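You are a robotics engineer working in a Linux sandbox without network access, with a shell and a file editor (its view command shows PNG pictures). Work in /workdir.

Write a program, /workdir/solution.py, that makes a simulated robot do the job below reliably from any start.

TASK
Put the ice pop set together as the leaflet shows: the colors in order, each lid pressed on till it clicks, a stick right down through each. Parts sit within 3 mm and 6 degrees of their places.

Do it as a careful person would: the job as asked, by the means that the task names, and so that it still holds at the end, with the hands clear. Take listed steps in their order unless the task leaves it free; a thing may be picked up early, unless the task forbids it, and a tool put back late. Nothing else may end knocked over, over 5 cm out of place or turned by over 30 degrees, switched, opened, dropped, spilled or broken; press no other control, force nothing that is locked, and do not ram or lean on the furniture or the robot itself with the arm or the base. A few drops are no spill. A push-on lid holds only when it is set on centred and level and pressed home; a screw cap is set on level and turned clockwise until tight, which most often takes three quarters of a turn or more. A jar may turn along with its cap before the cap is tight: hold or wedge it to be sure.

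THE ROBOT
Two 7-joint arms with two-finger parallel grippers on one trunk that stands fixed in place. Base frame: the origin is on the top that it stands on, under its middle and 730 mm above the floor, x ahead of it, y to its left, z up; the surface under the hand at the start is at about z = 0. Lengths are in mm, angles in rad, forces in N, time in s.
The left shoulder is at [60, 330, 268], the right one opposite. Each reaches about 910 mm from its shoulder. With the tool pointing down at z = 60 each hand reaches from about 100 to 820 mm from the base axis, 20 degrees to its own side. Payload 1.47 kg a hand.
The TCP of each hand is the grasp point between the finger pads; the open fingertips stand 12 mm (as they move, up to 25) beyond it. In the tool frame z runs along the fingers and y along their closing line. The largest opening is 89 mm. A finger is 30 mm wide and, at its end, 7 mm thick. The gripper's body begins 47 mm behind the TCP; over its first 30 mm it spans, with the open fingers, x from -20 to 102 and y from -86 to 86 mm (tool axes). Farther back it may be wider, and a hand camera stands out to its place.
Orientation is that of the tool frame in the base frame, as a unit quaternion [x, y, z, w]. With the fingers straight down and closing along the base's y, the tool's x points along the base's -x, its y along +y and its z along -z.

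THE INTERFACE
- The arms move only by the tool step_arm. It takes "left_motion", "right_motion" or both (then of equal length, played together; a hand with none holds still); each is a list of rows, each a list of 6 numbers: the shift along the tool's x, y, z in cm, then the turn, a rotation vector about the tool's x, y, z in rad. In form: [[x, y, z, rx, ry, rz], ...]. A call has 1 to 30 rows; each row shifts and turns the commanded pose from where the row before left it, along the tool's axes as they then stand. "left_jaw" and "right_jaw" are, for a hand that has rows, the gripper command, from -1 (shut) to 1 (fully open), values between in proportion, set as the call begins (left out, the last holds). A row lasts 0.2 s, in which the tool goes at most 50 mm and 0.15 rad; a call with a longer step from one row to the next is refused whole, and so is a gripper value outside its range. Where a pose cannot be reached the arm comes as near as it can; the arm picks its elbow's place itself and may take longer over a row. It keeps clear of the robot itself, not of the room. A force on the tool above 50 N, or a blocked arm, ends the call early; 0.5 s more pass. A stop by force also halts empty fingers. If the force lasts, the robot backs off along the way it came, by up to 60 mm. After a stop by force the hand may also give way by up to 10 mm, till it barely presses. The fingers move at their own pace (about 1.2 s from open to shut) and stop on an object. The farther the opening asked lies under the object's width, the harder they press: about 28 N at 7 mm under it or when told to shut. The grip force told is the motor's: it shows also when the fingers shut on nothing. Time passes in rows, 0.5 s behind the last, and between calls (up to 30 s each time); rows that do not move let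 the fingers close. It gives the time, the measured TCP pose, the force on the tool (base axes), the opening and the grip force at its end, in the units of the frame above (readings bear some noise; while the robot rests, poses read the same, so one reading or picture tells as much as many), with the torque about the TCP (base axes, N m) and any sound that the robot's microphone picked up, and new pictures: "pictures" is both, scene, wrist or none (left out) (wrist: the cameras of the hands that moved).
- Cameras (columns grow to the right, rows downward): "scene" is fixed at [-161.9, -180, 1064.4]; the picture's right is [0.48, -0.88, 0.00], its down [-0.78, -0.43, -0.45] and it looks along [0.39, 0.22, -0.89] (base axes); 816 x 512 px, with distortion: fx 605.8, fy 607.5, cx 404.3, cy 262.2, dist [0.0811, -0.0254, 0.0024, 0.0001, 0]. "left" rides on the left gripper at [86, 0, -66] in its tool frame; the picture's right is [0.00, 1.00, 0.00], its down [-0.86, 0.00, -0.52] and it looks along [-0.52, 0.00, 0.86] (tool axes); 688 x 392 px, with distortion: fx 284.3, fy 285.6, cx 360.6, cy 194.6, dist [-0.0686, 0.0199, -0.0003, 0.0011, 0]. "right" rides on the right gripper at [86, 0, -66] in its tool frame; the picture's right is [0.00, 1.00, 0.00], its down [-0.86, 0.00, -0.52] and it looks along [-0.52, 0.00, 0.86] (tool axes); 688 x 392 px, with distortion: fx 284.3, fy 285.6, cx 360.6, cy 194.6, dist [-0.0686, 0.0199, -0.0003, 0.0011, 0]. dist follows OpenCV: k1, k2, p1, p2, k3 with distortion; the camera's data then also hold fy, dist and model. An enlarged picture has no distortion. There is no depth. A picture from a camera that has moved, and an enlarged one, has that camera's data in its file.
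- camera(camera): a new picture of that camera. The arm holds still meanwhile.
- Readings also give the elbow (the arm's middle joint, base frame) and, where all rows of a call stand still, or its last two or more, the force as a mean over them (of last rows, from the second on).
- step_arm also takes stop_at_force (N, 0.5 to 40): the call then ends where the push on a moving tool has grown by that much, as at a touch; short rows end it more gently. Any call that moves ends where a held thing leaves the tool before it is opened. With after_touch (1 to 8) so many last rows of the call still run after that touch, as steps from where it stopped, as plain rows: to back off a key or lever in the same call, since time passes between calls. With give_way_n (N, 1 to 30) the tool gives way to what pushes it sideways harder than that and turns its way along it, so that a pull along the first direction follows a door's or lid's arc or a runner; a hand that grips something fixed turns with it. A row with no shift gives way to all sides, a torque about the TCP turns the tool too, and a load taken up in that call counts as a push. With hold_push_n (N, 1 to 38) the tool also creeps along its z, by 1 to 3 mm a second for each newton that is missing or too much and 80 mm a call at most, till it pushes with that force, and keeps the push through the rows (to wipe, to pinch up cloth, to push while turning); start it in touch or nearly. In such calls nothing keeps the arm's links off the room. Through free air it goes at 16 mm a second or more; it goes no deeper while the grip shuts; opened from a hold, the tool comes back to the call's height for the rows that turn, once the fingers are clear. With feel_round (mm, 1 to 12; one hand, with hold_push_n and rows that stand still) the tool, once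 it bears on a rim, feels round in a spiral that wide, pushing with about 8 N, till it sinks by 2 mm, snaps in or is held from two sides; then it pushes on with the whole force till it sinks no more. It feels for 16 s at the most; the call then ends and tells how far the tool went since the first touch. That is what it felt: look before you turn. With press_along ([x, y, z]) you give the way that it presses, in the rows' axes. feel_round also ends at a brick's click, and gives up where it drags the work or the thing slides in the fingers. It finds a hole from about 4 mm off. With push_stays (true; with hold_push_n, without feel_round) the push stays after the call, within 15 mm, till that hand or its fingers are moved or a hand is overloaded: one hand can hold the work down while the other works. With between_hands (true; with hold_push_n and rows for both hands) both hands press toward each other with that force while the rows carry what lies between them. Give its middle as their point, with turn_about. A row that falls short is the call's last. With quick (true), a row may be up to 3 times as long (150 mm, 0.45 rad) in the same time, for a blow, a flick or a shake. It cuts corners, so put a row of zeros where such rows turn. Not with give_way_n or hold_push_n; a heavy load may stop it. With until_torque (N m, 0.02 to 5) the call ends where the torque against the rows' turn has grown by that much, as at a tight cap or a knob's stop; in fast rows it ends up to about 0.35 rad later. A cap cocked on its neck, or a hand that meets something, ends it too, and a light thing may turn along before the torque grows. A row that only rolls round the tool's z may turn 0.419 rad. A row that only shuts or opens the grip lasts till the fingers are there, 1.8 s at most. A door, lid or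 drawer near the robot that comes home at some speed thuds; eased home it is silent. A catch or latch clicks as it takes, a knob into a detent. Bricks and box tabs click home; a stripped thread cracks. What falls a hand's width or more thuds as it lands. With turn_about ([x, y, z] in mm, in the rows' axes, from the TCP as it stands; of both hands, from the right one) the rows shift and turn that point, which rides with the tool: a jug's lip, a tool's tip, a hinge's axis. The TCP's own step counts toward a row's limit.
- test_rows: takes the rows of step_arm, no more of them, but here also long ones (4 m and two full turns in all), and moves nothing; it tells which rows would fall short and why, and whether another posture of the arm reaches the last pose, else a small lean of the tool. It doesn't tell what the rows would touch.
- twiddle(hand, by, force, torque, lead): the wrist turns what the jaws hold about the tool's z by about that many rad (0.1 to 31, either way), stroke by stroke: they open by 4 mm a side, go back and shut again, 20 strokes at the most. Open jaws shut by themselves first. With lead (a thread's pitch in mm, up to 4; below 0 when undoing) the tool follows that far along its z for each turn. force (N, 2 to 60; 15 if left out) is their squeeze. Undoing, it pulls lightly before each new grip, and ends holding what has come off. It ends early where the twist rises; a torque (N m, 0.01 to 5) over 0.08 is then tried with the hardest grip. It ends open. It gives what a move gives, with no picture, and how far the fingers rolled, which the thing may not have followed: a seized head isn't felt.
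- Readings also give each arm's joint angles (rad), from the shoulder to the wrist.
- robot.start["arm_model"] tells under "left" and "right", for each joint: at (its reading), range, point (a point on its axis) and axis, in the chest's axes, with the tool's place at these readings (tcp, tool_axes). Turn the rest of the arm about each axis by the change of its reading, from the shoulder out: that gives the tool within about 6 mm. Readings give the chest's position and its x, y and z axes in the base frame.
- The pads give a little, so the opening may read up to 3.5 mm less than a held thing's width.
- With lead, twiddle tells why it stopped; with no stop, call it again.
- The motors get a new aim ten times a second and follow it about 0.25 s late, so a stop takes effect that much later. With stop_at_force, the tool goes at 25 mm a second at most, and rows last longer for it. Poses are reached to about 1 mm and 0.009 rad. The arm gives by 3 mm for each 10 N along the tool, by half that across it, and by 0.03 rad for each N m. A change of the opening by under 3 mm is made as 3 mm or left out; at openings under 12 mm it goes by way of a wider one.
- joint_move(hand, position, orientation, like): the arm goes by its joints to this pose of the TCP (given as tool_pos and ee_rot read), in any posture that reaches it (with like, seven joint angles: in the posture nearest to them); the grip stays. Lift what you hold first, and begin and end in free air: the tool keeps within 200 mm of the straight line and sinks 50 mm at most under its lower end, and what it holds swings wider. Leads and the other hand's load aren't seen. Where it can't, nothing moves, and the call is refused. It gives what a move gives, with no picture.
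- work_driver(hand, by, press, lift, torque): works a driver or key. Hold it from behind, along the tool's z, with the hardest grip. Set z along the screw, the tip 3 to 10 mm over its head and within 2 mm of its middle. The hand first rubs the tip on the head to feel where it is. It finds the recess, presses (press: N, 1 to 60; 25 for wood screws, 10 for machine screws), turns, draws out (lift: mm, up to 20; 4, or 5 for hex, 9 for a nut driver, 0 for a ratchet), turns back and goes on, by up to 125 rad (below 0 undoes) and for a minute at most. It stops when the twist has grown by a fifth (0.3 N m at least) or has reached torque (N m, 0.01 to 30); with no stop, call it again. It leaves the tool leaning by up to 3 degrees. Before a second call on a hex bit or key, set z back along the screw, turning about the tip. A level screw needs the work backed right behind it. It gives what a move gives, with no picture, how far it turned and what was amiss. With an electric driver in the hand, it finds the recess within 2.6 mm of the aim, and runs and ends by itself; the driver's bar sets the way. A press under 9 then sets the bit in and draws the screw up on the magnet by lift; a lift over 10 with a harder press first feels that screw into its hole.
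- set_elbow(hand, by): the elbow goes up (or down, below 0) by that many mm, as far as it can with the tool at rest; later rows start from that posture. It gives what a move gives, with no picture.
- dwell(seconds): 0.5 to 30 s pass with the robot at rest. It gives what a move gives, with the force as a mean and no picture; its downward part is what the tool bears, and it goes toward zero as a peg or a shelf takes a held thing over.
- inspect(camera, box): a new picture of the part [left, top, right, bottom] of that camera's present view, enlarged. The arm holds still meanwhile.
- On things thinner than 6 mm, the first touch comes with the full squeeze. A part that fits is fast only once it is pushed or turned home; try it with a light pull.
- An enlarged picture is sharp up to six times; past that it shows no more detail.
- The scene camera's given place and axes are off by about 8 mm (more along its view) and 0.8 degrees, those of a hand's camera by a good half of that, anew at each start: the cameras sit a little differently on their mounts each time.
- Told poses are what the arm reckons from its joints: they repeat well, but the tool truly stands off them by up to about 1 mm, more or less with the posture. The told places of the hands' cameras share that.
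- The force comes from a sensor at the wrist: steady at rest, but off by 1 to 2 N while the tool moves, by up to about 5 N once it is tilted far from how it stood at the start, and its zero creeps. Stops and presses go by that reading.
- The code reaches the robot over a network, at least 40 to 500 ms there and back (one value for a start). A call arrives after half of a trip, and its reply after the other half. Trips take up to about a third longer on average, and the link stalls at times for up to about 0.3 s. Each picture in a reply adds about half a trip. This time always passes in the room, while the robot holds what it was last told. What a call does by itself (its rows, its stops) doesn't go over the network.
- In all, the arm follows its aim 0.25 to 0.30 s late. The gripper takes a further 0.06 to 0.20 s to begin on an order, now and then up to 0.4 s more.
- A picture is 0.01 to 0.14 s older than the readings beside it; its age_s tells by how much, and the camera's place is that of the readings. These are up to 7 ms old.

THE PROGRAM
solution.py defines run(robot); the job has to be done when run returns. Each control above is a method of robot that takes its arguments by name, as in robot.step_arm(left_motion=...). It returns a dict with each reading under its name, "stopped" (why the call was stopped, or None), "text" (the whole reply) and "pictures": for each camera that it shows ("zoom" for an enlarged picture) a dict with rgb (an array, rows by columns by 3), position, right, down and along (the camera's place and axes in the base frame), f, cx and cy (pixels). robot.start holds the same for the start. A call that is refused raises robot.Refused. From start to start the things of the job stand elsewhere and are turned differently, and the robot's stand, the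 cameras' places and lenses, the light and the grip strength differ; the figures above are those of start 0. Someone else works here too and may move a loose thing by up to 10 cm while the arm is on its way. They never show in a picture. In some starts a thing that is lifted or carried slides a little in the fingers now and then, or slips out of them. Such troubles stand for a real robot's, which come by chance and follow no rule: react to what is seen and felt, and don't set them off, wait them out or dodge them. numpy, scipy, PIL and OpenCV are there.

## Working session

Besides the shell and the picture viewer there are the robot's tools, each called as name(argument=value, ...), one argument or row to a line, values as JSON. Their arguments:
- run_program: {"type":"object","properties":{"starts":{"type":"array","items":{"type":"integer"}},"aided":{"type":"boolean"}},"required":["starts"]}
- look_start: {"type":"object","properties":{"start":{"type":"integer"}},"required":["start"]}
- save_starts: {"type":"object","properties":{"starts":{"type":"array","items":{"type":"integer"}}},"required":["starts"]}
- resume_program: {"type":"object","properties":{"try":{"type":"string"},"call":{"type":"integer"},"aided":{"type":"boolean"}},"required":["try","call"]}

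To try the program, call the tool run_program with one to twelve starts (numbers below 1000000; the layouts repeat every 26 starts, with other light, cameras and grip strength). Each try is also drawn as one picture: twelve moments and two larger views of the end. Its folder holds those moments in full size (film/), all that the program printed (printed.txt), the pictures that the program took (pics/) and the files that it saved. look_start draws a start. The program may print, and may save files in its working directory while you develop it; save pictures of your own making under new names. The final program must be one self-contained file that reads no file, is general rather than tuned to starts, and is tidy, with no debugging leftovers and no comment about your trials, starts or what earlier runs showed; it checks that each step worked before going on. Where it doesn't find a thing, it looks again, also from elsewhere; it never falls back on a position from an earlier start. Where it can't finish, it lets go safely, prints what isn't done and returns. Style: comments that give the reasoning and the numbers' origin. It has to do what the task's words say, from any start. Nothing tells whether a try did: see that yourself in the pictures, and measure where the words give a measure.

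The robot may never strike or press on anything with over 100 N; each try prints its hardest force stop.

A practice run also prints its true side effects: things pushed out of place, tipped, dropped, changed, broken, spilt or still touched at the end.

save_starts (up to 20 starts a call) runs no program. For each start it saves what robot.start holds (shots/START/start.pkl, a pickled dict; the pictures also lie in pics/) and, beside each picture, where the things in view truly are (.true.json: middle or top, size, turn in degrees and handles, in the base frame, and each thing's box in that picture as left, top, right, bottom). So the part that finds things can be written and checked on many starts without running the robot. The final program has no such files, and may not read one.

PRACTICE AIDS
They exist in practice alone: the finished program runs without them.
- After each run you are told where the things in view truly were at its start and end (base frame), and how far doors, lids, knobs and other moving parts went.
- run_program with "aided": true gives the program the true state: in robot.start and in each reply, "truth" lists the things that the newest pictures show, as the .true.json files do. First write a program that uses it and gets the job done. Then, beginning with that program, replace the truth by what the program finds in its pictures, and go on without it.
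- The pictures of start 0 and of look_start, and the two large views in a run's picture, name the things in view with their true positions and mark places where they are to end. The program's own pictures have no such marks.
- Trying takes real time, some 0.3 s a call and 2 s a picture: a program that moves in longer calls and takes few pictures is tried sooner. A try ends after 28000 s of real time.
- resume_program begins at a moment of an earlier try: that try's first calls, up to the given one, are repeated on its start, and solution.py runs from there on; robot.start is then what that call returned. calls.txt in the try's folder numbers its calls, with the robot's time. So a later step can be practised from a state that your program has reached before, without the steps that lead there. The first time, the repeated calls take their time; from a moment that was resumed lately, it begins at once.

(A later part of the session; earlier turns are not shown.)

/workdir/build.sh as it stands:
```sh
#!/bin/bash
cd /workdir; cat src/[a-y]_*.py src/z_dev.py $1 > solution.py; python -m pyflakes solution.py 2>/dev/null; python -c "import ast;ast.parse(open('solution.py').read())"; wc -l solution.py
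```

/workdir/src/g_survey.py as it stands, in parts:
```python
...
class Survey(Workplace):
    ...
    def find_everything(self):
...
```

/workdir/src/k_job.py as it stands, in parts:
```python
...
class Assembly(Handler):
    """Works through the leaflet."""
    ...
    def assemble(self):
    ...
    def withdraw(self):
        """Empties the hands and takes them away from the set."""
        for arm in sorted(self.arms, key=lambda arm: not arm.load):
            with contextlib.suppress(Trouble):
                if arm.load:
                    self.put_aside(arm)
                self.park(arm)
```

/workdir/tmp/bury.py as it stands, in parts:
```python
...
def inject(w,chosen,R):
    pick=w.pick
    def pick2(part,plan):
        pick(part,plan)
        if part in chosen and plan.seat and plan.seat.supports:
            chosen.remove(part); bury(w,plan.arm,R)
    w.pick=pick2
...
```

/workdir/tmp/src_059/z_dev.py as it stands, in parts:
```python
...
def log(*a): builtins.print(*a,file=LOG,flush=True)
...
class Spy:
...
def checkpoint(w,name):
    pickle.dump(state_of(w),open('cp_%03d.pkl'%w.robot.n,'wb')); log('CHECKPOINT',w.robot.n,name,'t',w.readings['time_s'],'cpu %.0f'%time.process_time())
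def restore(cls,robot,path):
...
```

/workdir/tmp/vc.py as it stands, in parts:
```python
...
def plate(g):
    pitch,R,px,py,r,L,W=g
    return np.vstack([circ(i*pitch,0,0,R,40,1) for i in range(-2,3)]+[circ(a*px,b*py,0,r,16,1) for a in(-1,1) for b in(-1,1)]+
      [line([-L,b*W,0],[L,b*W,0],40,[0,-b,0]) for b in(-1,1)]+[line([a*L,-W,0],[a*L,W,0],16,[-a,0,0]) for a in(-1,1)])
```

```bash
cd /workdir && cat > tmp/run_force.py <<'E'
def run(robot):
    import traceback
    w=restore(Assembly,robot,'/workdir/runs/059_start108/cp_631.pkl')
    part=w.sticks[3]; on=[True]; it=w.in_tray; ways=w.ways_to
    def it2(t):
        if not w.plate.seated: on[0]=False
        return (t is part and on[0]) or it(t)
    def ways2(p,pose,tight=False):
        if p is part and on[0] and w.plate in w.things: return []
        return ways(p,pose,tight)
    w.in_tray=it2; w.ways_to=ways2
    try: w.assemble(); w.withdraw()
    except Exception:
        log(traceback.format_exc()); print(traceback.format_exc()[-300:])
E
./build.sh tmp/run_force.py; cat tmp/sm.py
```

```text
2600 solution.py
# compact summary of runs: sm.py RUNPREFIX
import sys,glob,re
for d in sorted(sum((glob.glob('/workdir/runs/%s*'%a) for a in sys.argv[1:]),[])):
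    L=open(d+'/log.txt').read().split('\n'); out=[]; cur=None; n=0; low=[]
    for l in L:
        m=re.match(r'   #(\d+)',l)
        if m: n=int(m.group(1))
        if l.startswith('PLAN'):
            m=re.match(r'PLAN (.*) (left|right) tilt (\S+) width (\S+) cost (\S+) (relay)?',l); nm=m.group(1).split(); nm=nm[0][0]+nm[1][0].upper() if len(nm)>1 else nm[0][2]
            out.append(' %s%s%s%s'%(nm,'<' if m.group(2)=='left' else '>',m.group(3) if m.group(3)!='0' else '','~' if m.group(6) else ''))
        elif l.startswith('TROUBLE'): out.append(' [#%d %s]'%(n,l[8:].replace('the ','').replace('in place ','').replace('does not go into its place','misfit').replace('is not where it was','missing').replace('slipped out of hand','DROP')[:70]))
        elif 'REFUSED' in l: out.append('!')
        elif l.startswith('test_rows') and 'every row' not in l: out.append('?')
        elif l.startswith('measure'):
            m=re.match(r'measure (.*) share (\S+)',l)
            if 0.25<float(m.group(2))<0.55: low.append('#%d %s %s'%(n,m.group(1),m.group(2)))
        elif l.startswith('calibrate'): out.append(' cal:'+' '.join(l.split(' [')[0].split()[-3:]))
        elif l.startswith('identify'):
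            m=re.match(r'identify (.*) (\S+) (\S+) \[',l)
            if float(m.group(2))<0.5: low.append('id %s %s/%s'%m.groups())
        elif l.startswith('CHECKPOINT') and 'survey' in l: out.append(' survey#%d'%n)
        elif l.startswith(('SEEN','NUDGE')): out.append('\n  '+l)
        elif re.match(r'[<\w>.]*(Error|Trouble|Missing|Blocked|Dropped|Misfit|Refused)',l): out.append('\n  END #%d %s'%(n,l[:150]))
    cp=[l for l in L if l.startswith('CHECKPOINT')]
    print(d.split('/')[-1]+':',''.join(out)); 
    if low: print('  low:','; '.join(low[:14]))
    if cp: print('  ',' '.join(cp[-1].split()[-4:]))
```

resume_program(
  try="059_start108",
  call=631,
)

```text
start 108: the program ran to its end; ended at 1794 s after 472 calls; force stops 0; side effects: none; picture: runs/062_start108/film.png
truly, at the start (base frame, mm): drip tray middle [307.0, 155.0, 9.0], turned -97.0 degrees; end stand middle [285.0, 488.0, 41.0], turned -124.0 degrees; end stand middle [383.0, 409.0, 41.0], turned -165.0 degrees; rack plate middle [419.0, 161.0, 5.0], turned 90.0 degrees; red pop mold middle [174.0, 251.0, 40.0], turned 16.0 degrees; wooden stick middle [556.0, -58.0, 73.0], turned -129.0 degrees; wooden stick middle [533.0, -86.0, 73.0], turned -129.0 degrees; yellow pop mold middle [145.0, 537.0, 40.0], turned -63.0 degrees; wooden stick middle [510.0, -114.0, 73.0], turned -129.0 degrees; green pop mold middle [265.0, 552.0, 40.0], turned -90.0 degrees; wooden stick middle [487.0, -142.0, 73.0], turned -129.0 degrees; purple pop mold middle [457.0, 548.0, 40.0], turned 44.0 degrees; wooden stick middle [464.0, -170.0, 73.0], turned -129.0 degrees; red mold lid middle [382.0, -107.0, 12.0], turned -110.0 degrees; orange mold lid middle [197.0, -268.0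, 12.0], turned 159.0 degrees; green mold lid middle [89.0, 67.0, 12.0], turned 5.0 degrees
truly, at the end (base frame, mm): drip tray middle [307.0, 155.0, 9.0], turned -97.0 degrees; end stand middle [323.0, 292.0, 45.0], turned 83.0 degrees; end stand middle [292.0, 18.0, 45.0], turned -97.0 degrees; rack plate middle [307.0, 154.0, 77.0], turned -97.0 degrees; red pop mold middle [319.0, 255.0, 60.0], turned 38.0 degrees; wooden stick middle [293.0, 56.0, 92.0], turned -96.0 degrees; orange pop mold middle [312.0, 204.0, 60.0], turned -27.0 degrees; wooden stick middle [301.0, 106.0, 92.0], turned -37.0 degrees; yellow pop mold middle [307.0, 155.0, 60.0], turned 25.0 degrees; wooden stick middle [307.0, 155.0, 92.0], turned 173.0 degrees; green pop mold middle [301.0, 106.0, 60.0], turned 167.0 degrees; wooden stick middle [313.0, 204.0, 92.0], turned -36.0 degrees; purple pop mold middle [294.0, 56.0, 60.0], turned 127.0 degrees; wooden stick middle [318.0, 255.0, 92.0], turned -7.0 degrees; red mold lid middle [319.0, 255.0, 103.0], turned -59.0 degrees; orange mold lid middle [312.0, 204.0, 103.0], turned 2.0 degrees
```

```bash
cd /workdir && python tmp/sm.py 062
```

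```text
062_start108:  pM>~ gM>-23~ yM<~ oM<~ rM<~ rP<~ rP< rM< oM< yM< gM>-23 pM> i< i>
  SEEN right [1.43, 0.94] [1.02, 1.14] [1.71, 0.64] [2.34, -0.57] [2.62, -1.26] [4.0, 3.93, 4.0, 4.0, 3.98]
  NUDGE red lid right [-0.6, 1.17, 0.0] left [-0.28, 0.24, 0.0] force [0.5, 0.0, 2.0]
  NUDGE yellow lid right [-0.35, 1.37, 0.0] left [-0.15, -0.09, 0.3] force [-0.3, 0.4, -0.1]
  NUDGE green lid right [0.63, 1.74, 0.0] left [-0.27, -0.34, 0.3] force [-0.2, 0.9, -0.3]
  NUDGE purple lid right [1.18, 1.9, 0.0] left [0.68, -0.41, 0.1] force [-0.2, 0.6, -0.4]
  SEEN right [0.1, 1.03] [0.98, 0.71] [0.41, 0.53] [0.35, 0.4] [0.32, -1.27] [4.0, 4.0, 3.86, 3.43, 3.78]
  low: #908 rack plate 0.53
   t 1760.7 cpu 34
```

View /workdir/runs/062_start108/film.png

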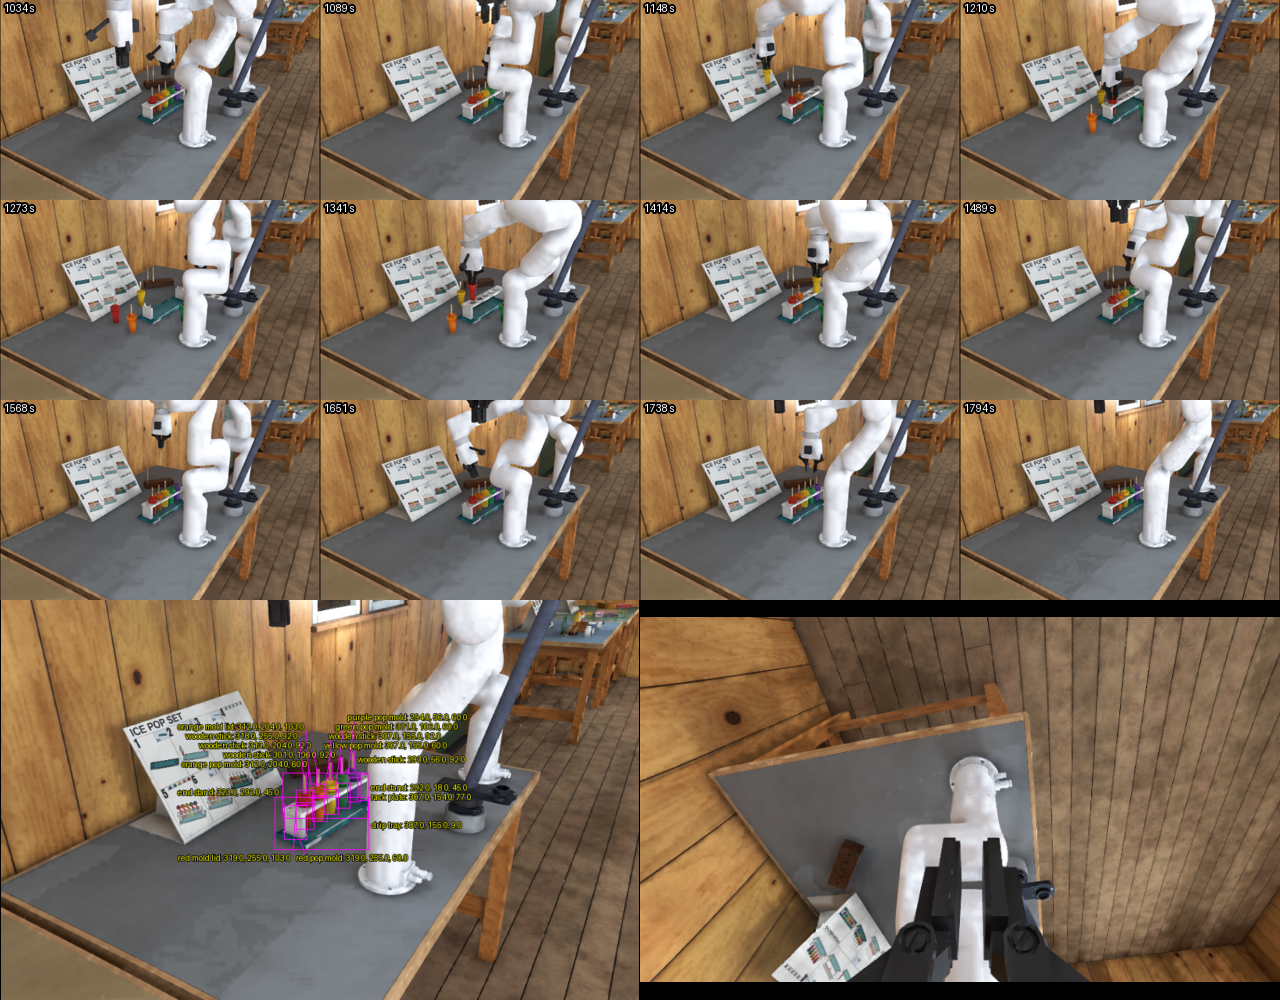

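```bash
cd /workdir && (cat tmp/bury.py; cat <<'E'
def run(robot):
    import traceback
    w=Assembly(Spy(robot)); w.dev_start={k:v for k,v in robot.start.items() if k!='pictures'}
    R=np.random.default_rng(int(abs(sum(robot.start['left_tool_pos']))*10+abs(sum(robot.start['right_tool_pos']))*7))
    try:
        w.find_everything()
        checkpoint(w,'survey')
        inject(w,[w.lids[R.integers(1,5)],[w.molds,w.sticks][R.integers(2)][R.integers(1,5)]],R)
        w.assemble(); w.withdraw()
    except Exception:
        log(traceback.format_exc()); print(traceback.format_exc()[-300:])
E
) > tmp/main_bury.py && ./build.sh tmp/main_bury.py
```

```text
2631 solution.py
```

run_program(
  starts=[60,61,62,63,64,65],
)

```text
start 60: the program ran to its end; ended at 2472 s after 1529 calls; force stops 0; side effects: none; picture: runs/063_start60/film.png
truly, at the start (base frame, mm): drip tray middle [318.0, -136.0, 9.0], turned -90.0 degrees; end stand middle [204.0, -154.0, 41.0], turned 1.0 degrees; rack plate middle [421.0, -168.0, 5.0], turned -89.0 degrees; red pop mold middle [339.0, 191.0, 40.0], turned 159.0 degrees; wooden stick middle [505.0, -376.0, 73.0], turned -115.0 degrees; orange pop mold middle [432.0, 216.0, 40.0], turned -44.0 degrees; wooden stick middle [490.0, -409.0, 73.0], turned -115.0 degrees; yellow pop mold middle [96.0, 198.0, 40.0], turned -39.0 degrees; wooden stick middle [475.0, -441.0, 73.0], turned -115.0 degrees; green pop mold middle [507.0, 213.0, 40.0], turned 12.0 degrees; wooden stick middle [460.0, -474.0, 73.0], turned -115.0 degrees; wooden stick middle [445.0, -507.0, 73.0], turned -115.0 degrees; red mold lid middle [336.0, -353.0, 12.0], turned -82.0 degrees; orange mold lid middle [146.0, -450.0, 12.0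], turned 81.0 degrees; yellow mold lid middle [258.0, -484.0, 12.0], turned 22.0 degrees; green mold lid middle [129.0, -258.0, 12.0], turned 161.0 degrees
truly, at the end (base frame, mm): drip tray middle [319.0, -136.0, 9.0], turned -90.0 degrees; end stand middle [320.0, -274.0, 45.0], turned 90.0 degrees; end stand middle [319.0, 1.0, 45.0], turned -90.0 degrees; rack plate middle [320.0, -137.0, 77.0], turned -90.0 degrees; red pop mold middle [319.0, -37.0, 60.0], turned 142.0 degrees; wooden stick middle [320.0, -237.0, 92.0], turned -90.0 degrees; orange pop mold middle [319.0, -86.0, 60.0], turned -58.0 degrees; wooden stick middle [318.0, -186.0, 92.0], turned -28.0 degrees; yellow pop mold middle [319.0, -137.0, 60.0], turned -9.0 degrees; wooden stick middle [319.0, -136.0, 92.0], turned -58.0 degrees; green pop mold middle [319.0, -186.0, 60.0], turned 136.0 degrees; wooden stick middle [319.0, -86.0, 92.0], turned -59.0 degrees; purple pop mold middle [320.0, -237.0, 60.0], turned -92.0 degrees; wooden stick middle [319.0, -37.0, 92.0], turned -61.0 degrees; red mold lid middle [319.0, -37.0, 103.0], turned 80.0 degrees; orange mold lid middle [319.0, -86.0, 103.0], turned -141.0 degrees

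start 61: the program ran to its end; ended at 1881 s after 1050 calls; force stops 0; side effects: none; picture: runs/063_start61/film.png
truly, at the start (base frame, mm): drip tray middle [310.0, 60.0, 9.0], turned -90.0 degrees; end stand middle [322.0, 286.0, 41.0], turned 121.0 degrees; end stand middle [135.0, 241.0, 41.0], turned -82.0 degrees; rack plate middle [466.0, 76.0, 5.0], turned -83.0 degrees; red pop mold middle [216.0, 483.0, 40.0], turned 17.0 degrees; wooden stick middle [475.0, -174.0, 73.0], turned -117.0 degrees; orange pop mold middle [346.0, 535.0, 40.0], turned -66.0 degrees; wooden stick middle [459.0, -206.0, 73.0], turned -117.0 degrees; yellow pop mold middle [231.0, 347.0, 40.0], turned 59.0 degrees; wooden stick middle [442.0, -238.0, 73.0], turned -117.0 degrees; green pop mold middle [427.0, 327.0, 40.0], turned -165.0 degrees; wooden stick middle [426.0, -270.0, 73.0], turned -117.0 degrees; purple pop mold middle [513.0, 346.0, 40.0], turned 76.0 degrees; red mold lid middle [308.0, -193.0, 12.0], turned -92.0 degrees; orange mold lid middle [199.0, -201.0, 12.0], turned -53.0 degrees; yellow mold lid middle [84.0, -204.0, 12.0], turned 30.0 degrees
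truly, at the end (base frame, mm): drip tray middle [310.0, 60.0, 9.0], turned -90.0 degrees; end stand middle [310.0, 198.0, 45.0], turned 90.0 degrees; end stand middle [309.0, -77.0, 45.0], turned -90.0 degrees; rack plate middle [310.0, 61.0, 77.0], turned -90.0 degrees; red pop mold middle [310.0, 160.0, 60.0], turned -70.0 degrees; wooden stick middle [310.0, -40.0, 92.0], turned -89.0 degrees; orange pop mold middle [309.0, 111.0, 60.0], turned 174.0 degrees; wooden stick middle [310.0, 10.0, 92.0], turned -119.0 degrees; yellow pop mold middle [310.0, 60.0, 60.0], turned 121.0 degrees; wooden stick middle [310.0, 60.0, 92.0], turned -121.0 degrees; green pop mold middle [310.0, 11.0, 60.0], turned 107.0 degrees; wooden stick middle [309.0, 110.0, 92.0], turned -121.0 degrees; purple pop mold middle [310.0, -39.0, 60.0], turned 17.0 degrees; wooden stick middle [310.0, 160.0, 92.0], turned -120.0 degrees; red mold lid middle [310.0, 160.0, 103.0], turned -69.0 degrees; orange mold lid middle [309.0, 111.0, 103.0], turned 53.0 degrees

start 62: the program ran to its end; ended at 2300 s after 1382 calls; force stops 0; side effects: none; picture: runs/063_start62/film.png
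truly, at the start (base frame, mm): drip tray middle [356.0, -145.0, 9.0], turned -91.0 degrees; end stand middle [467.0, -72.0, 41.0], turned 34.0 degrees; end stand middle [120.0, 97.0, 41.0], turned -126.0 degrees; rack plate middle [112.0, -112.0, 5.0], turned -93.0 degrees; red pop mold middle [463.0, 17.0, 40.0], turned -172.0 degrees; wooden stick middle [417.0, -399.0, 73.0], turned -81.0 degrees; orange pop mold middle [451.0, 98.0, 40.0], turned 75.0 degrees; wooden stick middle [422.0, -434.0, 73.0], turned -81.0 degrees; yellow pop mold middle [201.0, 159.0, 40.0], turned 136.0 degrees; wooden stick middle [428.0, -470.0, 73.0], turned -81.0 degrees; green pop mold middle [492.0, 238.0, 40.0], turned -139.0 degrees; wooden stick middle [433.0, -506.0, 73.0], turned -81.0 degrees; purple pop mold middle [328.0, 185.0, 40.0], turned 156.0 degrees; wooden stick middle [439.0, -541.0, 73.0], turned -81.0 degrees; red mold lid middle [294.0, -384.0, 12.0], turned -92.0 degrees; orange mold lid middle [181.0, -540.0, 12.0], turned -89.0 degrees
truly, at the end (base frame, mm): drip tray middle [356.0, -145.0, 9.0], turned -91.0 degrees; end stand middle [355.0, -283.0, 45.0], turned 89.0 degrees; end stand middle [358.0, -7.0, 45.0], turned 89.0 degrees; rack plate middle [356.0, -145.0, 77.0], turned -91.0 degrees; red pop mold middle [357.0, -44.0, 60.0], turned -179.0 degrees; wooden stick middle [354.0, -244.0, 92.0], turned -60.0 degrees; orange pop mold middle [357.0, -96.0, 60.0], turned 141.0 degrees; wooden stick middle [354.0, -195.0, 92.0], turned 29.0 degrees; yellow pop mold middle [356.0, -144.0, 60.0], turned -146.0 degrees; wooden stick middle [356.0, -144.0, 92.0], turned -118.0 degrees; green pop mold middle [354.0, -195.0, 60.0], turned -19.0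 degrees; wooden stick middle [356.0, -95.0, 91.0], turned 137.0 degrees; purple pop mold middle [355.0, -244.0, 60.0], turned 122.0 degrees; wooden stick middle [357.0, -44.0, 92.0], turned 63.0 degrees; red mold lid middle [357.0, -44.0, 103.0], turned 35.0 degrees; orange mold lid middle [357.0, -96.0, 103.0], turned 97.0 degrees

start 63: the program ran to its end; ended at 1598 s after 1076 calls; force stops 0; side effects: none; picture: runs/063_start63/film.png
truly, at the start (base frame, mm): drip tray middle [238.0, -47.0, 9.0], turned 99.0 degrees; end stand middle [407.0, 264.0, 41.0], turned -60.0 degrees; end stand middle [72.0, 244.0, 41.0], turned 60.0 degrees; rack plate middle [453.0, 35.0, 5.0], turned 90.0 degrees; red pop mold middle [248.0, 224.0, 40.0], turned -77.0 degrees; wooden stick middle [423.0, -306.0, 73.0], turned -97.0 degrees; orange pop mold middle [310.0, 325.0, 40.0], turned -53.0 degrees; wooden stick middle [419.0, -342.0, 73.0], turned -97.0 degrees; yellow pop mold middle [86.0, 92.0, 40.0], turned 169.0 degrees; wooden stick middle [414.0, -377.0, 73.0], turned -97.0 degrees; green pop mold middle [178.0, 354.0, 40.0], turned 112.0 degrees; wooden stick middle [410.0, -413.0, 73.0], turned -97.0 degrees; purple pop mold middle [333.0, 189.0, 40.0], turned 17.0 degrees; wooden stick middle [405.0, -449.0, 73.0], turned -97.0 degrees; red mold lid middle [427.0, -243.0, 12.0], turned -89.0 degrees; orange mold lid middle [329.0, -503.0, 12.0], turned -2.0 degrees
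truly, at the end (base frame, mm): drip tray middle [238.0, -47.0, 9.0], turned 99.0 degrees; end stand middle [260.0, -183.0, 45.0], turned -81.0 degrees; end stand middle [216.0, 90.0, 45.0], turned 99.0 degrees; rack plate middle [238.0, -47.0, 77.0], turned 99.0 degrees; red pop mold middle [254.0, -146.0, 60.0], turned -79.0 degrees; wooden stick middle [222.0, 52.0, 92.0], turned -10.0 degrees; orange pop mold middle [247.0, -97.0, 60.0], turned -131.0 degrees; wooden stick middle [231.0, 3.0, 92.0], turned -64.0 degrees; yellow pop mold middle [238.0, -48.0, 60.0], turned -166.0 degrees; wooden stick middle [238.0, -49.0, 92.0], turned -82.0 degrees; green pop mold middle [231.0, 4.0, 60.0], turned 145.0 degrees; wooden stick middle [246.0, -98.0, 92.0], turned -67.0 degrees; purple pop mold middle [222.0, 52.0, 60.0], turned 14.0 degrees; wooden stick middle [254.0, -147.0, 92.0], turned -96.0 degrees; red mold lid middle [254.0, -146.0, 103.0], turned -75.0 degrees; orange mold lid middle [247.0, -97.0, 103.0], turned 73.0 degrees

start 64: the program ran to its end; ended at 2349 s after 1300 calls; force stops 0; side effects: none; picture: runs/063_start64/film.png
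truly, at the start (base frame, mm): drip tray middle [358.0, -146.0, 9.0], turned -49.0 degrees; end stand middle [158.0, 12.0, 41.0], turned 33.0 degrees; end stand middle [522.0, -48.0, 41.0], turned -154.0 degrees; rack plate middle [473.0, -100.0, 5.0], turned -42.0 degrees; red pop mold middle [139.0, -216.0, 40.0], turned -38.0 degrees; wooden stick middle [666.0, -200.0, 73.0], turned -31.0 degrees; orange pop mold middle [280.0, -306.0, 40.0], turned 68.0 degrees; wooden stick middle [697.0, -219.0, 73.0], turned -31.0 degrees; yellow pop mold middle [210.0, 145.0, 40.0], turned -104.0 degrees; wooden stick middle [728.0, -237.0, 73.0], turned -31.0 degrees; green pop mold middle [108.0, 127.0, 40.0], turned -9.0 degrees; wooden stick middle [759.0, -255.0, 73.0], turned -31.0 degrees; purple pop mold middle [22.0, -129.0, 40.0], turned 40.0 degrees; wooden stick middle [790.0, -274.0, 73.0], turned -31.0 degrees; red mold lid middle [521.0, -334.0, 12.0], turned -56.0 degrees; orange mold lid middle [483.0, -589.0, 12.0], turned 127.0 degrees
truly, at the end (base frame, mm): drip tray middle [358.0, -146.0, 9.0], turned -49.0 degrees; end stand middle [268.0, -42.0, 45.0], turned -49.0 degrees; end stand middle [449.0, -250.0, 45.0], turned -49.0 degrees; rack plate middle [359.0, -147.0, 77.0], turned -49.0 degrees; red pop mold middle [294.0, -72.0, 60.0], turned -58.0 degrees; wooden stick middle [293.0, -72.0, 92.0], turned -18.0 degrees; orange pop mold middle [325.0, -110.0, 60.0], turned 80.0 degrees; wooden stick middle [325.0, -110.0, 92.0], turned -41.0 degrees; yellow pop mold middle [360.0, -148.0, 60.0], turned 118.0 degrees; wooden stick middle [359.0, -147.0, 92.0], turned -45.0 degrees; green pop mold middle [392.0, -185.0, 60.0], turned -59.0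 degrees; wooden stick middle [393.0, -214.0, 7.0], turned 23.0 degrees; purple pop mold middle [426.0, -222.0, 60.0], turned 99.0 degrees; wooden stick middle [426.0, -223.0, 92.0], turned -63.0 degrees; red mold lid middle [294.0, -72.0, 103.0], turned 73.0 degrees; orange mold lid middle [325.0, -110.0, 103.0], turned -160.0 degrees
 File "solution.py", line 2444, in assemble
    part, plan = self.next_move(to_do)
                 ~~~~~~~~~~~~~~^^^^^^^
  File "solution.py", line 2383, in next_move
    raise Blocked(f"no hand can take the {parts[0].name} to its place")
<run_path>.Blocked: no hand can take the stick to its place

start 65: the program ran to its end; ended at 1583 s after 1074 calls; force stops 0; side effects: none; picture: runs/063_start65/film.png
truly, at the start (base frame, mm): drip tray middle [200.0, -12.0, 9.0], turned -67.0 degrees; end stand middle [373.0, 216.0, 41.0], turned 168.0 degrees; end stand middle [289.0, 358.0, 41.0], turned -101.0 degrees; rack plate middle [393.0, -39.0, 5.0], turned -80.0 degrees; red pop mold middle [454.0, 282.0, 40.0], turned 3.0 degrees; wooden stick middle [413.0, -238.0, 73.0], turned -83.0 degrees; wooden stick middle [417.0, -274.0, 73.0], turned -83.0 degrees; yellow pop mold middle [319.0, 443.0, 40.0], turned 115.0 degrees; wooden stick middle [421.0, -310.0, 73.0], turned -83.0 degrees; green pop mold middle [155.0, 398.0, 40.0], turned 141.0 degrees; wooden stick middle [425.0, -345.0, 73.0], turned -83.0 degrees; purple pop mold middle [246.0, 197.0, 40.0], turned 74.0 degrees; wooden stick middle [429.0, -381.0, 73.0], turned -83.0 degrees; red mold lid middle [328.0, -257.0, 12.0], turned -120.0 degrees; orange mold lid middle [300.0, -529.0, 12.0], turned 180.0 degrees; yellow mold lid middle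 [218.0, -320.0, 12.0], turned -93.0 degrees
truly, at the end (base frame, mm): drip tray middle [201.0, -12.0, 9.0], turned -67.0 degrees; end stand middle [255.0, -138.0, 45.0], turned -67.0 degrees; end stand middle [146.0, 115.0, 45.0], turned -67.0 degrees; rack plate middle [200.0, -11.0, 77.0], turned -67.0 degrees; red pop mold middle [161.0, 80.0, 60.0], turned -60.0 degrees; wooden stick middle [239.0, -104.0, 92.0], turned -36.0 degrees; orange pop mold middle [181.0, 34.0, 60.0], turned -74.0 degrees; wooden stick middle [219.0, -57.0, 92.0], turned -36.0 degrees; yellow pop mold middle [199.0, -12.0, 60.0], turned 17.0 degrees; wooden stick middle [199.0, -12.0, 92.0], turned -37.0 degrees; green pop mold middle [219.0, -57.0, 60.0], turned -27.0 degrees; wooden stick middle [181.0, 34.0, 92.0], turned -37.0 degrees; purple pop mold middle [239.0, -104.0, 60.0], turned 114.0 degrees; wooden stick middle [161.0, 79.0, 92.0], turned -36.0 degrees; red mold lid middle [161.0, 80.0, 103.0], turned -44.0 degrees; orange mold lid middle [181.0, 34.0, 103.0], turned 93.0 degrees
```

```bash
cd /workdir && python tmp/sm.py 063 | grep -v "SEEN\|NUDGE"
```

```text
063_start60:  cal:plate 4 0.97 cal:plate 4 0.96 survey#63 a> a< rP> rM> oM> yM<-30 gM< pM< rL> oL>-30~ oL< yL> gL<60~ gL> [#509 INJECT -67 -39 42] [#512 green lid DROP] oM<-23~!?!?!?!?!? [#580 left arm finds no way to [ 109. -182.  212.]] rM>~ yM>~ gM>-30~ pM>-30~ rP<~ gL>~ [#765 green lid misfit] [#774 green lid misfit] [#783 green lid misfit] rP< rM> oM< yM> gM>-30 [#964 green mold missing] gM< pM>-30 gL< [#1096 green lid misfit] pL> [#1147 purple lid misfit] i> i> i> i> [#1273 INJECT -45 -32 58] [#1276 stick DROP] i>-15~ [#1336 stick does not lie in hand as it should] i<45 i>
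  low: #292 purple mold 0.46; #292 purple mold 0.50; #1090 green lid 0.43; #1090 green lid 0.53
   t 2443.8 cpu 301
063_start61:  cal:plate 4 0.98 cal:plate 4 0.97 survey#70 a> a<-30 rP> rM<-15 oM< yM>-23 [#244 INJECT 69 -32 32] [#247 yellow mold DROP] yM>30~ yM>22~ yM>37~ yM> gM< pM< rL< oL< yL>-30~ yL< [#565 INJECT 68 40 46] [#568 yellow lid DROP] yL<15~ [#630 yellow lid misfit] [#643 yellow lid misfit] [#657 yellow lid misfit] yL> gL< pL< i> i> i> i> i>
  low: id rack plate 0.49/0.30; id stand 0.39/0.42; #610 yellow lid 0.39; #610 yellow lid 0.39; #618 yellow lid 0.36; #618 yellow lid 0.38; #621 yellow lid 0.41; #621 yellow lid 0.39; #625 yellow lid 0.41; #625 yellow lid 0.37; #625 yellow lid 0.51; #634 yellow lid 0.26; #634 yellow lid 0.33; #638 yellow lid 0.45
   t 1846.3 cpu 186
063_start62:  cal:plate 4 1.00 cal:plate 4 1.00 survey#68 a> a> rP< [#142 rack plate DROP] rP< [#204 rack plate misfit] rM< oM< yM> gM< pM< rL> oL> yL> gL>-30~ gL< pL>-30~ pL> [#609 INJECT -29 -39 42] [#612 purple lid DROP] pL<15~ [#649 purple lid missing] pL<30~ pL<20~ [#723 fingers did not shut on purple lid as they should] pL<20~ [#736 purple lid missing] pL< i> i> i> [#892 INJECT -56 -28 61] [#895 stick DROP] rM<~ oM<~ yM<-23~! gM>-23~ pM>~ rP<~ i<~ rP> rM> oM< yM<-23 gM>-23 pM> i<30 i> i>
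  low: id stand 0.42/0.53; #645 purple lid 0.33; #645 purple lid 0.33; #649 purple lid 0.26; #697 purple lid 0.53; #697 purple lid 0.53; #705 purple lid 0.33; #705 purple lid 0.32; #708 purple lid 0.34; #708 purple lid 0.33; #711 purple lid 0.50; #711 purple lid 0.52; #715 purple lid 0.48; #715 purple lid 0.48
   t 2272.9 cpu 382
063_start63:  cal:plate 4 0.99 cal:plate 4 0.98 survey#63 a< a>-45~ a> rP< rM> oM<-15 yM> gM<-30 [#297 INJECT 74 -27 33] [#300 green mold DROP] gM>-30~ gM<37~ gM> pM> rL< [#467 red lid missing] rL> [#519 red lid misfit] oL> yL>-23~ yL< [#645 INJECT -77 -41 43] [#648 yellow lid DROP] yL>15~ [#711 yellow lid does not lie in hand as it should] yL< gL<15~ gL< pL> i> i> i> i> [#1017 stick misfit] i>
  low: #387 green mold 0.54; #387 green mold 0.48; #697 yellow lid 0.34; #697 yellow lid 0.34; #705 yellow lid 0.29; #705 yellow lid 0.29; #705 yellow lid 0.31; #708 yellow lid 0.31; #708 yellow lid 0.50; #708 yellow lid 0.32; #711 yellow lid 0.26; #1000 stick 0.50
   t 1572.4 cpu 196
063_start64:  cal:plate 4 0.97 cal:plate 4 0.98 survey#66 a> a> rP< rM>-30 oM< yM> gM> pM<15 rL> oL> yL> [#411 INJECT -26 42 46] [#414 yellow lid DROP] yM<~ oM<~ yL<~ [#519 yellow lid misfit] [#528 yellow lid misfit] [#536 yellow lid misfit] oM< yM< yL< gL> pL> i> i> i> i>15 [#851 INJECT 34 -32 62] [#854 stick DROP] gM<~ pM>~ yM>-30~ oM<~ rM<~ rP>~ i>-30~ [#1045 fingers met something on their way down to stick] i>45~ [#1058 fingers met something on their way down to stick] i<45~ [#1079 fingers met something on their way down to stick] i<-30~ [#1091 fingers met something on their way down to stick] rP> rM< oM< yM>-30 gM< pM> i>15
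  END #1300 <run_path>.Blocked: no hand can take the stick to its place
  low: id yellow lid 0.32/0.80; id stick 0.40/0.88; #1261 rack plate 0.52
   t 2348.4 cpu 528
063_start65:  cal:plate 4 0.97 cal:plate 4 0.96 survey#64 a>15!? a< rP> rM< oM>-15 [#214 INJECT -13 21 33] [#217 orange mold DROP] oM>-30~ oM>37~ oM> yM< gM<-30 pM> rL< oL> [#492 INJECT 72 -36 42] [#495 orange lid DROP] oL<15~ [#556 orange lid does not lie in hand as it should] oL> yL<-23~ yL< [#692 yellow lid misfit] gL>-30~ gL< [#784 green lid misfit] pL> i> i> i> i> i>
  low: #543 orange lid 0.53; #543 orange lid 0.53; #550 orange lid 0.26; #550 orange lid 0.29; #553 orange lid 0.28; #553 orange lid 0.30; #556 orange lid 0.30; #556 orange lid 0.30
   t 1550.7 cpu 182
```

```bash
cd /workdir && L=runs/063_start64/log.txt; awk '/#854 /{f=1} f' $L | grep -n "identify\|fits\|PLAN stick\|measure stick\|TROUBLE" | cut -c1-260 | head -30; grep -n "#104[0-5] \|#105[5-8] \|#107[6-9] \|#1089\|#109[01] " $L | cut -c1-230
```

```text
2:TROUBLE the stick slipped out of the hand
22:fits 0.47 [371.1, -145.0, 3.0, -70.0, 89.2, 0.0] 0.88 0.47 [421.4, -277.5, 1.8, 124.0, 46.4, 0.0] 0.55
23:identify stick 0.40 0.88 [371.1, -145.0, 3.0, -70.0, 89.2, 0.0]
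274:PLAN stick right tilt -30 width 6 cost 34.26 relay [401.8, -229.3, 30.9, 110.0, 30.8, 180.0] [514.0, -164.0, 29.7, -45.0, 30.0, 180.0]
280:measure stick share 0.98 pose [369.1, -156.3, 3.1, -67.4, 89.2, -0.0] change [9.8, -2.1, 0.1, 2.6, -0.0, -0.0]
287:TROUBLE the fingers met something on their way down to the stick
291:PLAN stick right tilt 45 width 6 cost 43.11 relay [400.9, -232.7, 30.0, -67.4, -45.8, 180.0] [518.9, -168.9, 28.9, 135.0, -45.0, 180.0]
297:measure stick share 0.92 pose [368.0, -151.4, 3.0, -67.6, 89.2, -0.0] change [-4.9, 0.6, 0.0, -0.2, 0.0, 0.0]
303:measure stick share 0.79 pose [368.5, -151.3, 3.0, -67.6, 89.2, -0.0] change [0.1, 0.5, 0.0, 0.0, 0.0, 0.0]
305:measure stick share 0.79 pose [368.5, -151.3, 3.0, -67.6, 89.2, 0.0] change [0.1, 0.5, 0.0, 0.0, 0.0, 0.0]
309:TROUBLE the fingers met something on their way down to the stick
313:PLAN stick left tilt 45 width 6 cost 63.54 relay [400.1, -227.9, 30.0, -67.6, -45.8, 180.0] [185.7, 120.0, 28.9, -0.0, -45.0, 180.0]
327:measure stick share 0.97 pose [367.3, -151.5, 3.0, -67.3, 89.2, -0.0] change [-0.3, -0.8, 0.1, 0.3, -0.0, 0.0]
333:measure stick share 0.83 pose [367.0, -151.9, 3.0, -67.3, 89.2, -0.0] change [0.3, -0.4, 0.0, 0.0, 0.0, 0.0]
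335:measure stick share 0.83 pose [367.0, -151.9, 3.0, -67.3, 89.2, -0.0] change [0.2, -0.4, 0.0, 0.0, 0.0, -0.0]
339:TROUBLE the fingers met something on their way down to the stick
343:PLAN stick left tilt -30 width 6 cost 46.29 relay [401.6, -234.7, 30.9, 112.7, 30.8, -180.0] [154.0, 104.0, 29.7, 45.0, 30.0, 180.0]
349:measure stick share 1.00 pose [369.0, -154.9, 3.0, -67.4, 89.2, -0.0] change [3.5, 0.6, 0.1, -0.1, -0.0, -0.0]
356:TROUBLE the fingers met something on their way down to the stick
658:PLAN stick right tilt 15 width 6 cost 11.71  [793.3, -276.9, 142.7, -0.8, -15.0, 180.0] [427.7, -222.8, 161.7, -33.3, -15.0, 180.0]
664:measure stick share 0.85 pose [788.1, -275.0, 5.0, -30.8, -0.2, -0.0] change [-4.0, 0.2, 0.0, 0.0, -0.2, -0.0]
666:measure stick share 0.69 pose [789.3, -275.1, 5.1, -30.8, -0.1, -0.1] change [-2.6, 0.9, 0.1, 0.0, -0.1, -0.1]
672:measure stick share 0.84 pose [788.9, -275.1, 5.0, -30.8, -0.4, 0.1] change [0.2, 0.0, -0.0, -0.0, -0.2, 0.1]
674:measure stick share 0.85 pose [788.5, -275.1, 5.0, -30.8, -0.3, 0.0] change [0.2, 0.0, -0.0, -0.0, -0.1, 0.1]
690:measure stick share 1.00 pose [386.6, -279.5, 150.3, -63.6, 0.6, -0.4] change [0.0, -0.1, 0.0, 0.0, -0.7, -0.0]
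701:measure stick share 1.00 pose [426.0, -222.6, 24.0, -63.7, -0.2, -0.0] change [-0.5, -0.7, 0.0, 0.0, -0.2, -0.0]
1536:   #1040 inspect right [195, 12, 516, 194]
1539:   #1041 t=1767.0 joint r [403.7, -238.1, 138.6] F [0.0, -0.1, -1.0] gap 14.4 q [0.52, -0.18, 0.03, 2.56, -0.66, 0.96, -0.99]   
1541:   #1043 t=1769.3 step_ r [403.2, -239.0, 42.9] F [0.5, -0.2, -1.0] gap 14.4 q [0.48, 0.09, 0.01, 2.58, -0.87, 0.73, -0.74]   
1542:   #1044 t=1770.8 step_ r [404.3, -238.9, 34.4] F [-0.4, -0.1, -0.7] gap 14.4 q [0.48, 0.12, 0.01, 2.57, -0.89, 0.72, -0.71] {'stop_at_force': 5.0} stopped in row 3 (right hand): the force on the tool changed by as much as  
1543:   #1045 t=1772.0 step_ r [403.9, -238.7, 34.1] F [-0.5, 0.1, -0.3] gap 14.4 q [0.48, 0.12, 0.01, 2.58, -0.89, 0.72, -0.71] {'stop_at_force': 5.0} stopped in row 3 (right hand): the force on the tool changed by as much as  
1558:   #1055 t=1800.1 step_ r [399.4, -228.4, 41.4] F [0.1, -0.2, -1.1] gap 14.4 q [0.67, 0.23, 0.01, 2.48, -0.97, 0.99, 2.65]   
1559:   #1056 inspect right [157, 165, 554, 391]
1564:   #1057 t=1802.1 step_ r [400.5, -228.0, 32.6] F [-0.3, 0.3, -0.4] gap 14.4 q [0.67, 0.26, 0.01, 2.47, -0.98, 0.98, 2.67] {'stop_at_force': 5.0} stopped in row 3 (right hand): the force on the tool changed by as much as  
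1565:   #1058 t=1803.3 step_ r [400.4, -228.1, 32.6] F [-0.1, 0.4, -0.6] gap 14.4 q [0.67, 0.26, 0.01, 2.47, -0.98, 0.98, 2.67] {'stop_at_force': 5.0} stopped in row 2 (right hand): the force on the tool changed by as much as  
1588:   #1076 t=1847.8 step_ l [399.1, -227.4, 42.8] F [0.7, -2.1, -0.2] gap 13.9 q [1.25, 0.69, -0.19, 1.78, 2.27, 0.18, -2.24]   
1589:   #1077 inspect left [155, 161, 558, 391]
1594:   #1078 t=1849.9 step_ l [398.9, -228.4, 32.3] F [0.6, -1.6, 0.3] gap 13.9 q [1.26, 0.71, -0.21, 1.76, 2.3, 0.2, -2.26] {'stop_at_force': 5.0} stopped in row 3 (left hand): the force on the tool changed by as much as w 
1595:   #1079 t=1851.2 step_ l [399.1, -228.3, 32.3] F [0.4, -1.8, 0.4] gap 13.9 q [1.26, 0.71, -0.21, 1.76, 2.3, 0.2, -2.26] {'stop_at_force': 5.0} stopped in row 2 (left hand): the force on the tool changed by as much as w 
1610:   #1089 t=1881.2 step_ l [403.1, -238.0, 43.1] F [0.2, -1.2, -0.2] gap 13.9 q [0.98, 0.68, 0.09, 1.89, 0.38, 0.04, 2.61]   
1611:   #1090 t=1882.7 step_ l [402.8, -237.8, 33.3] F [0.5, -0.7, 0.1] gap 13.9 q [0.96, 0.7, 0.11, 1.88, 0.39, 0.03, 2.59] {'stop_at_force': 5.0} stopped in row 3 (left hand): the force on the tool changed by as much as w 
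1612:   #1091 t=1884.1 step_ l [403.7, -237.6, 33.4] F [0.1, -1.3, 0.5] gap 13.9 q [0.97, 0.7, 0.1, 1.88, 0.4, 0.03, 2.6] {'stop_at_force': 5.0} stopped in row 2 (left hand): the force on the tool changed by as much as w 
```

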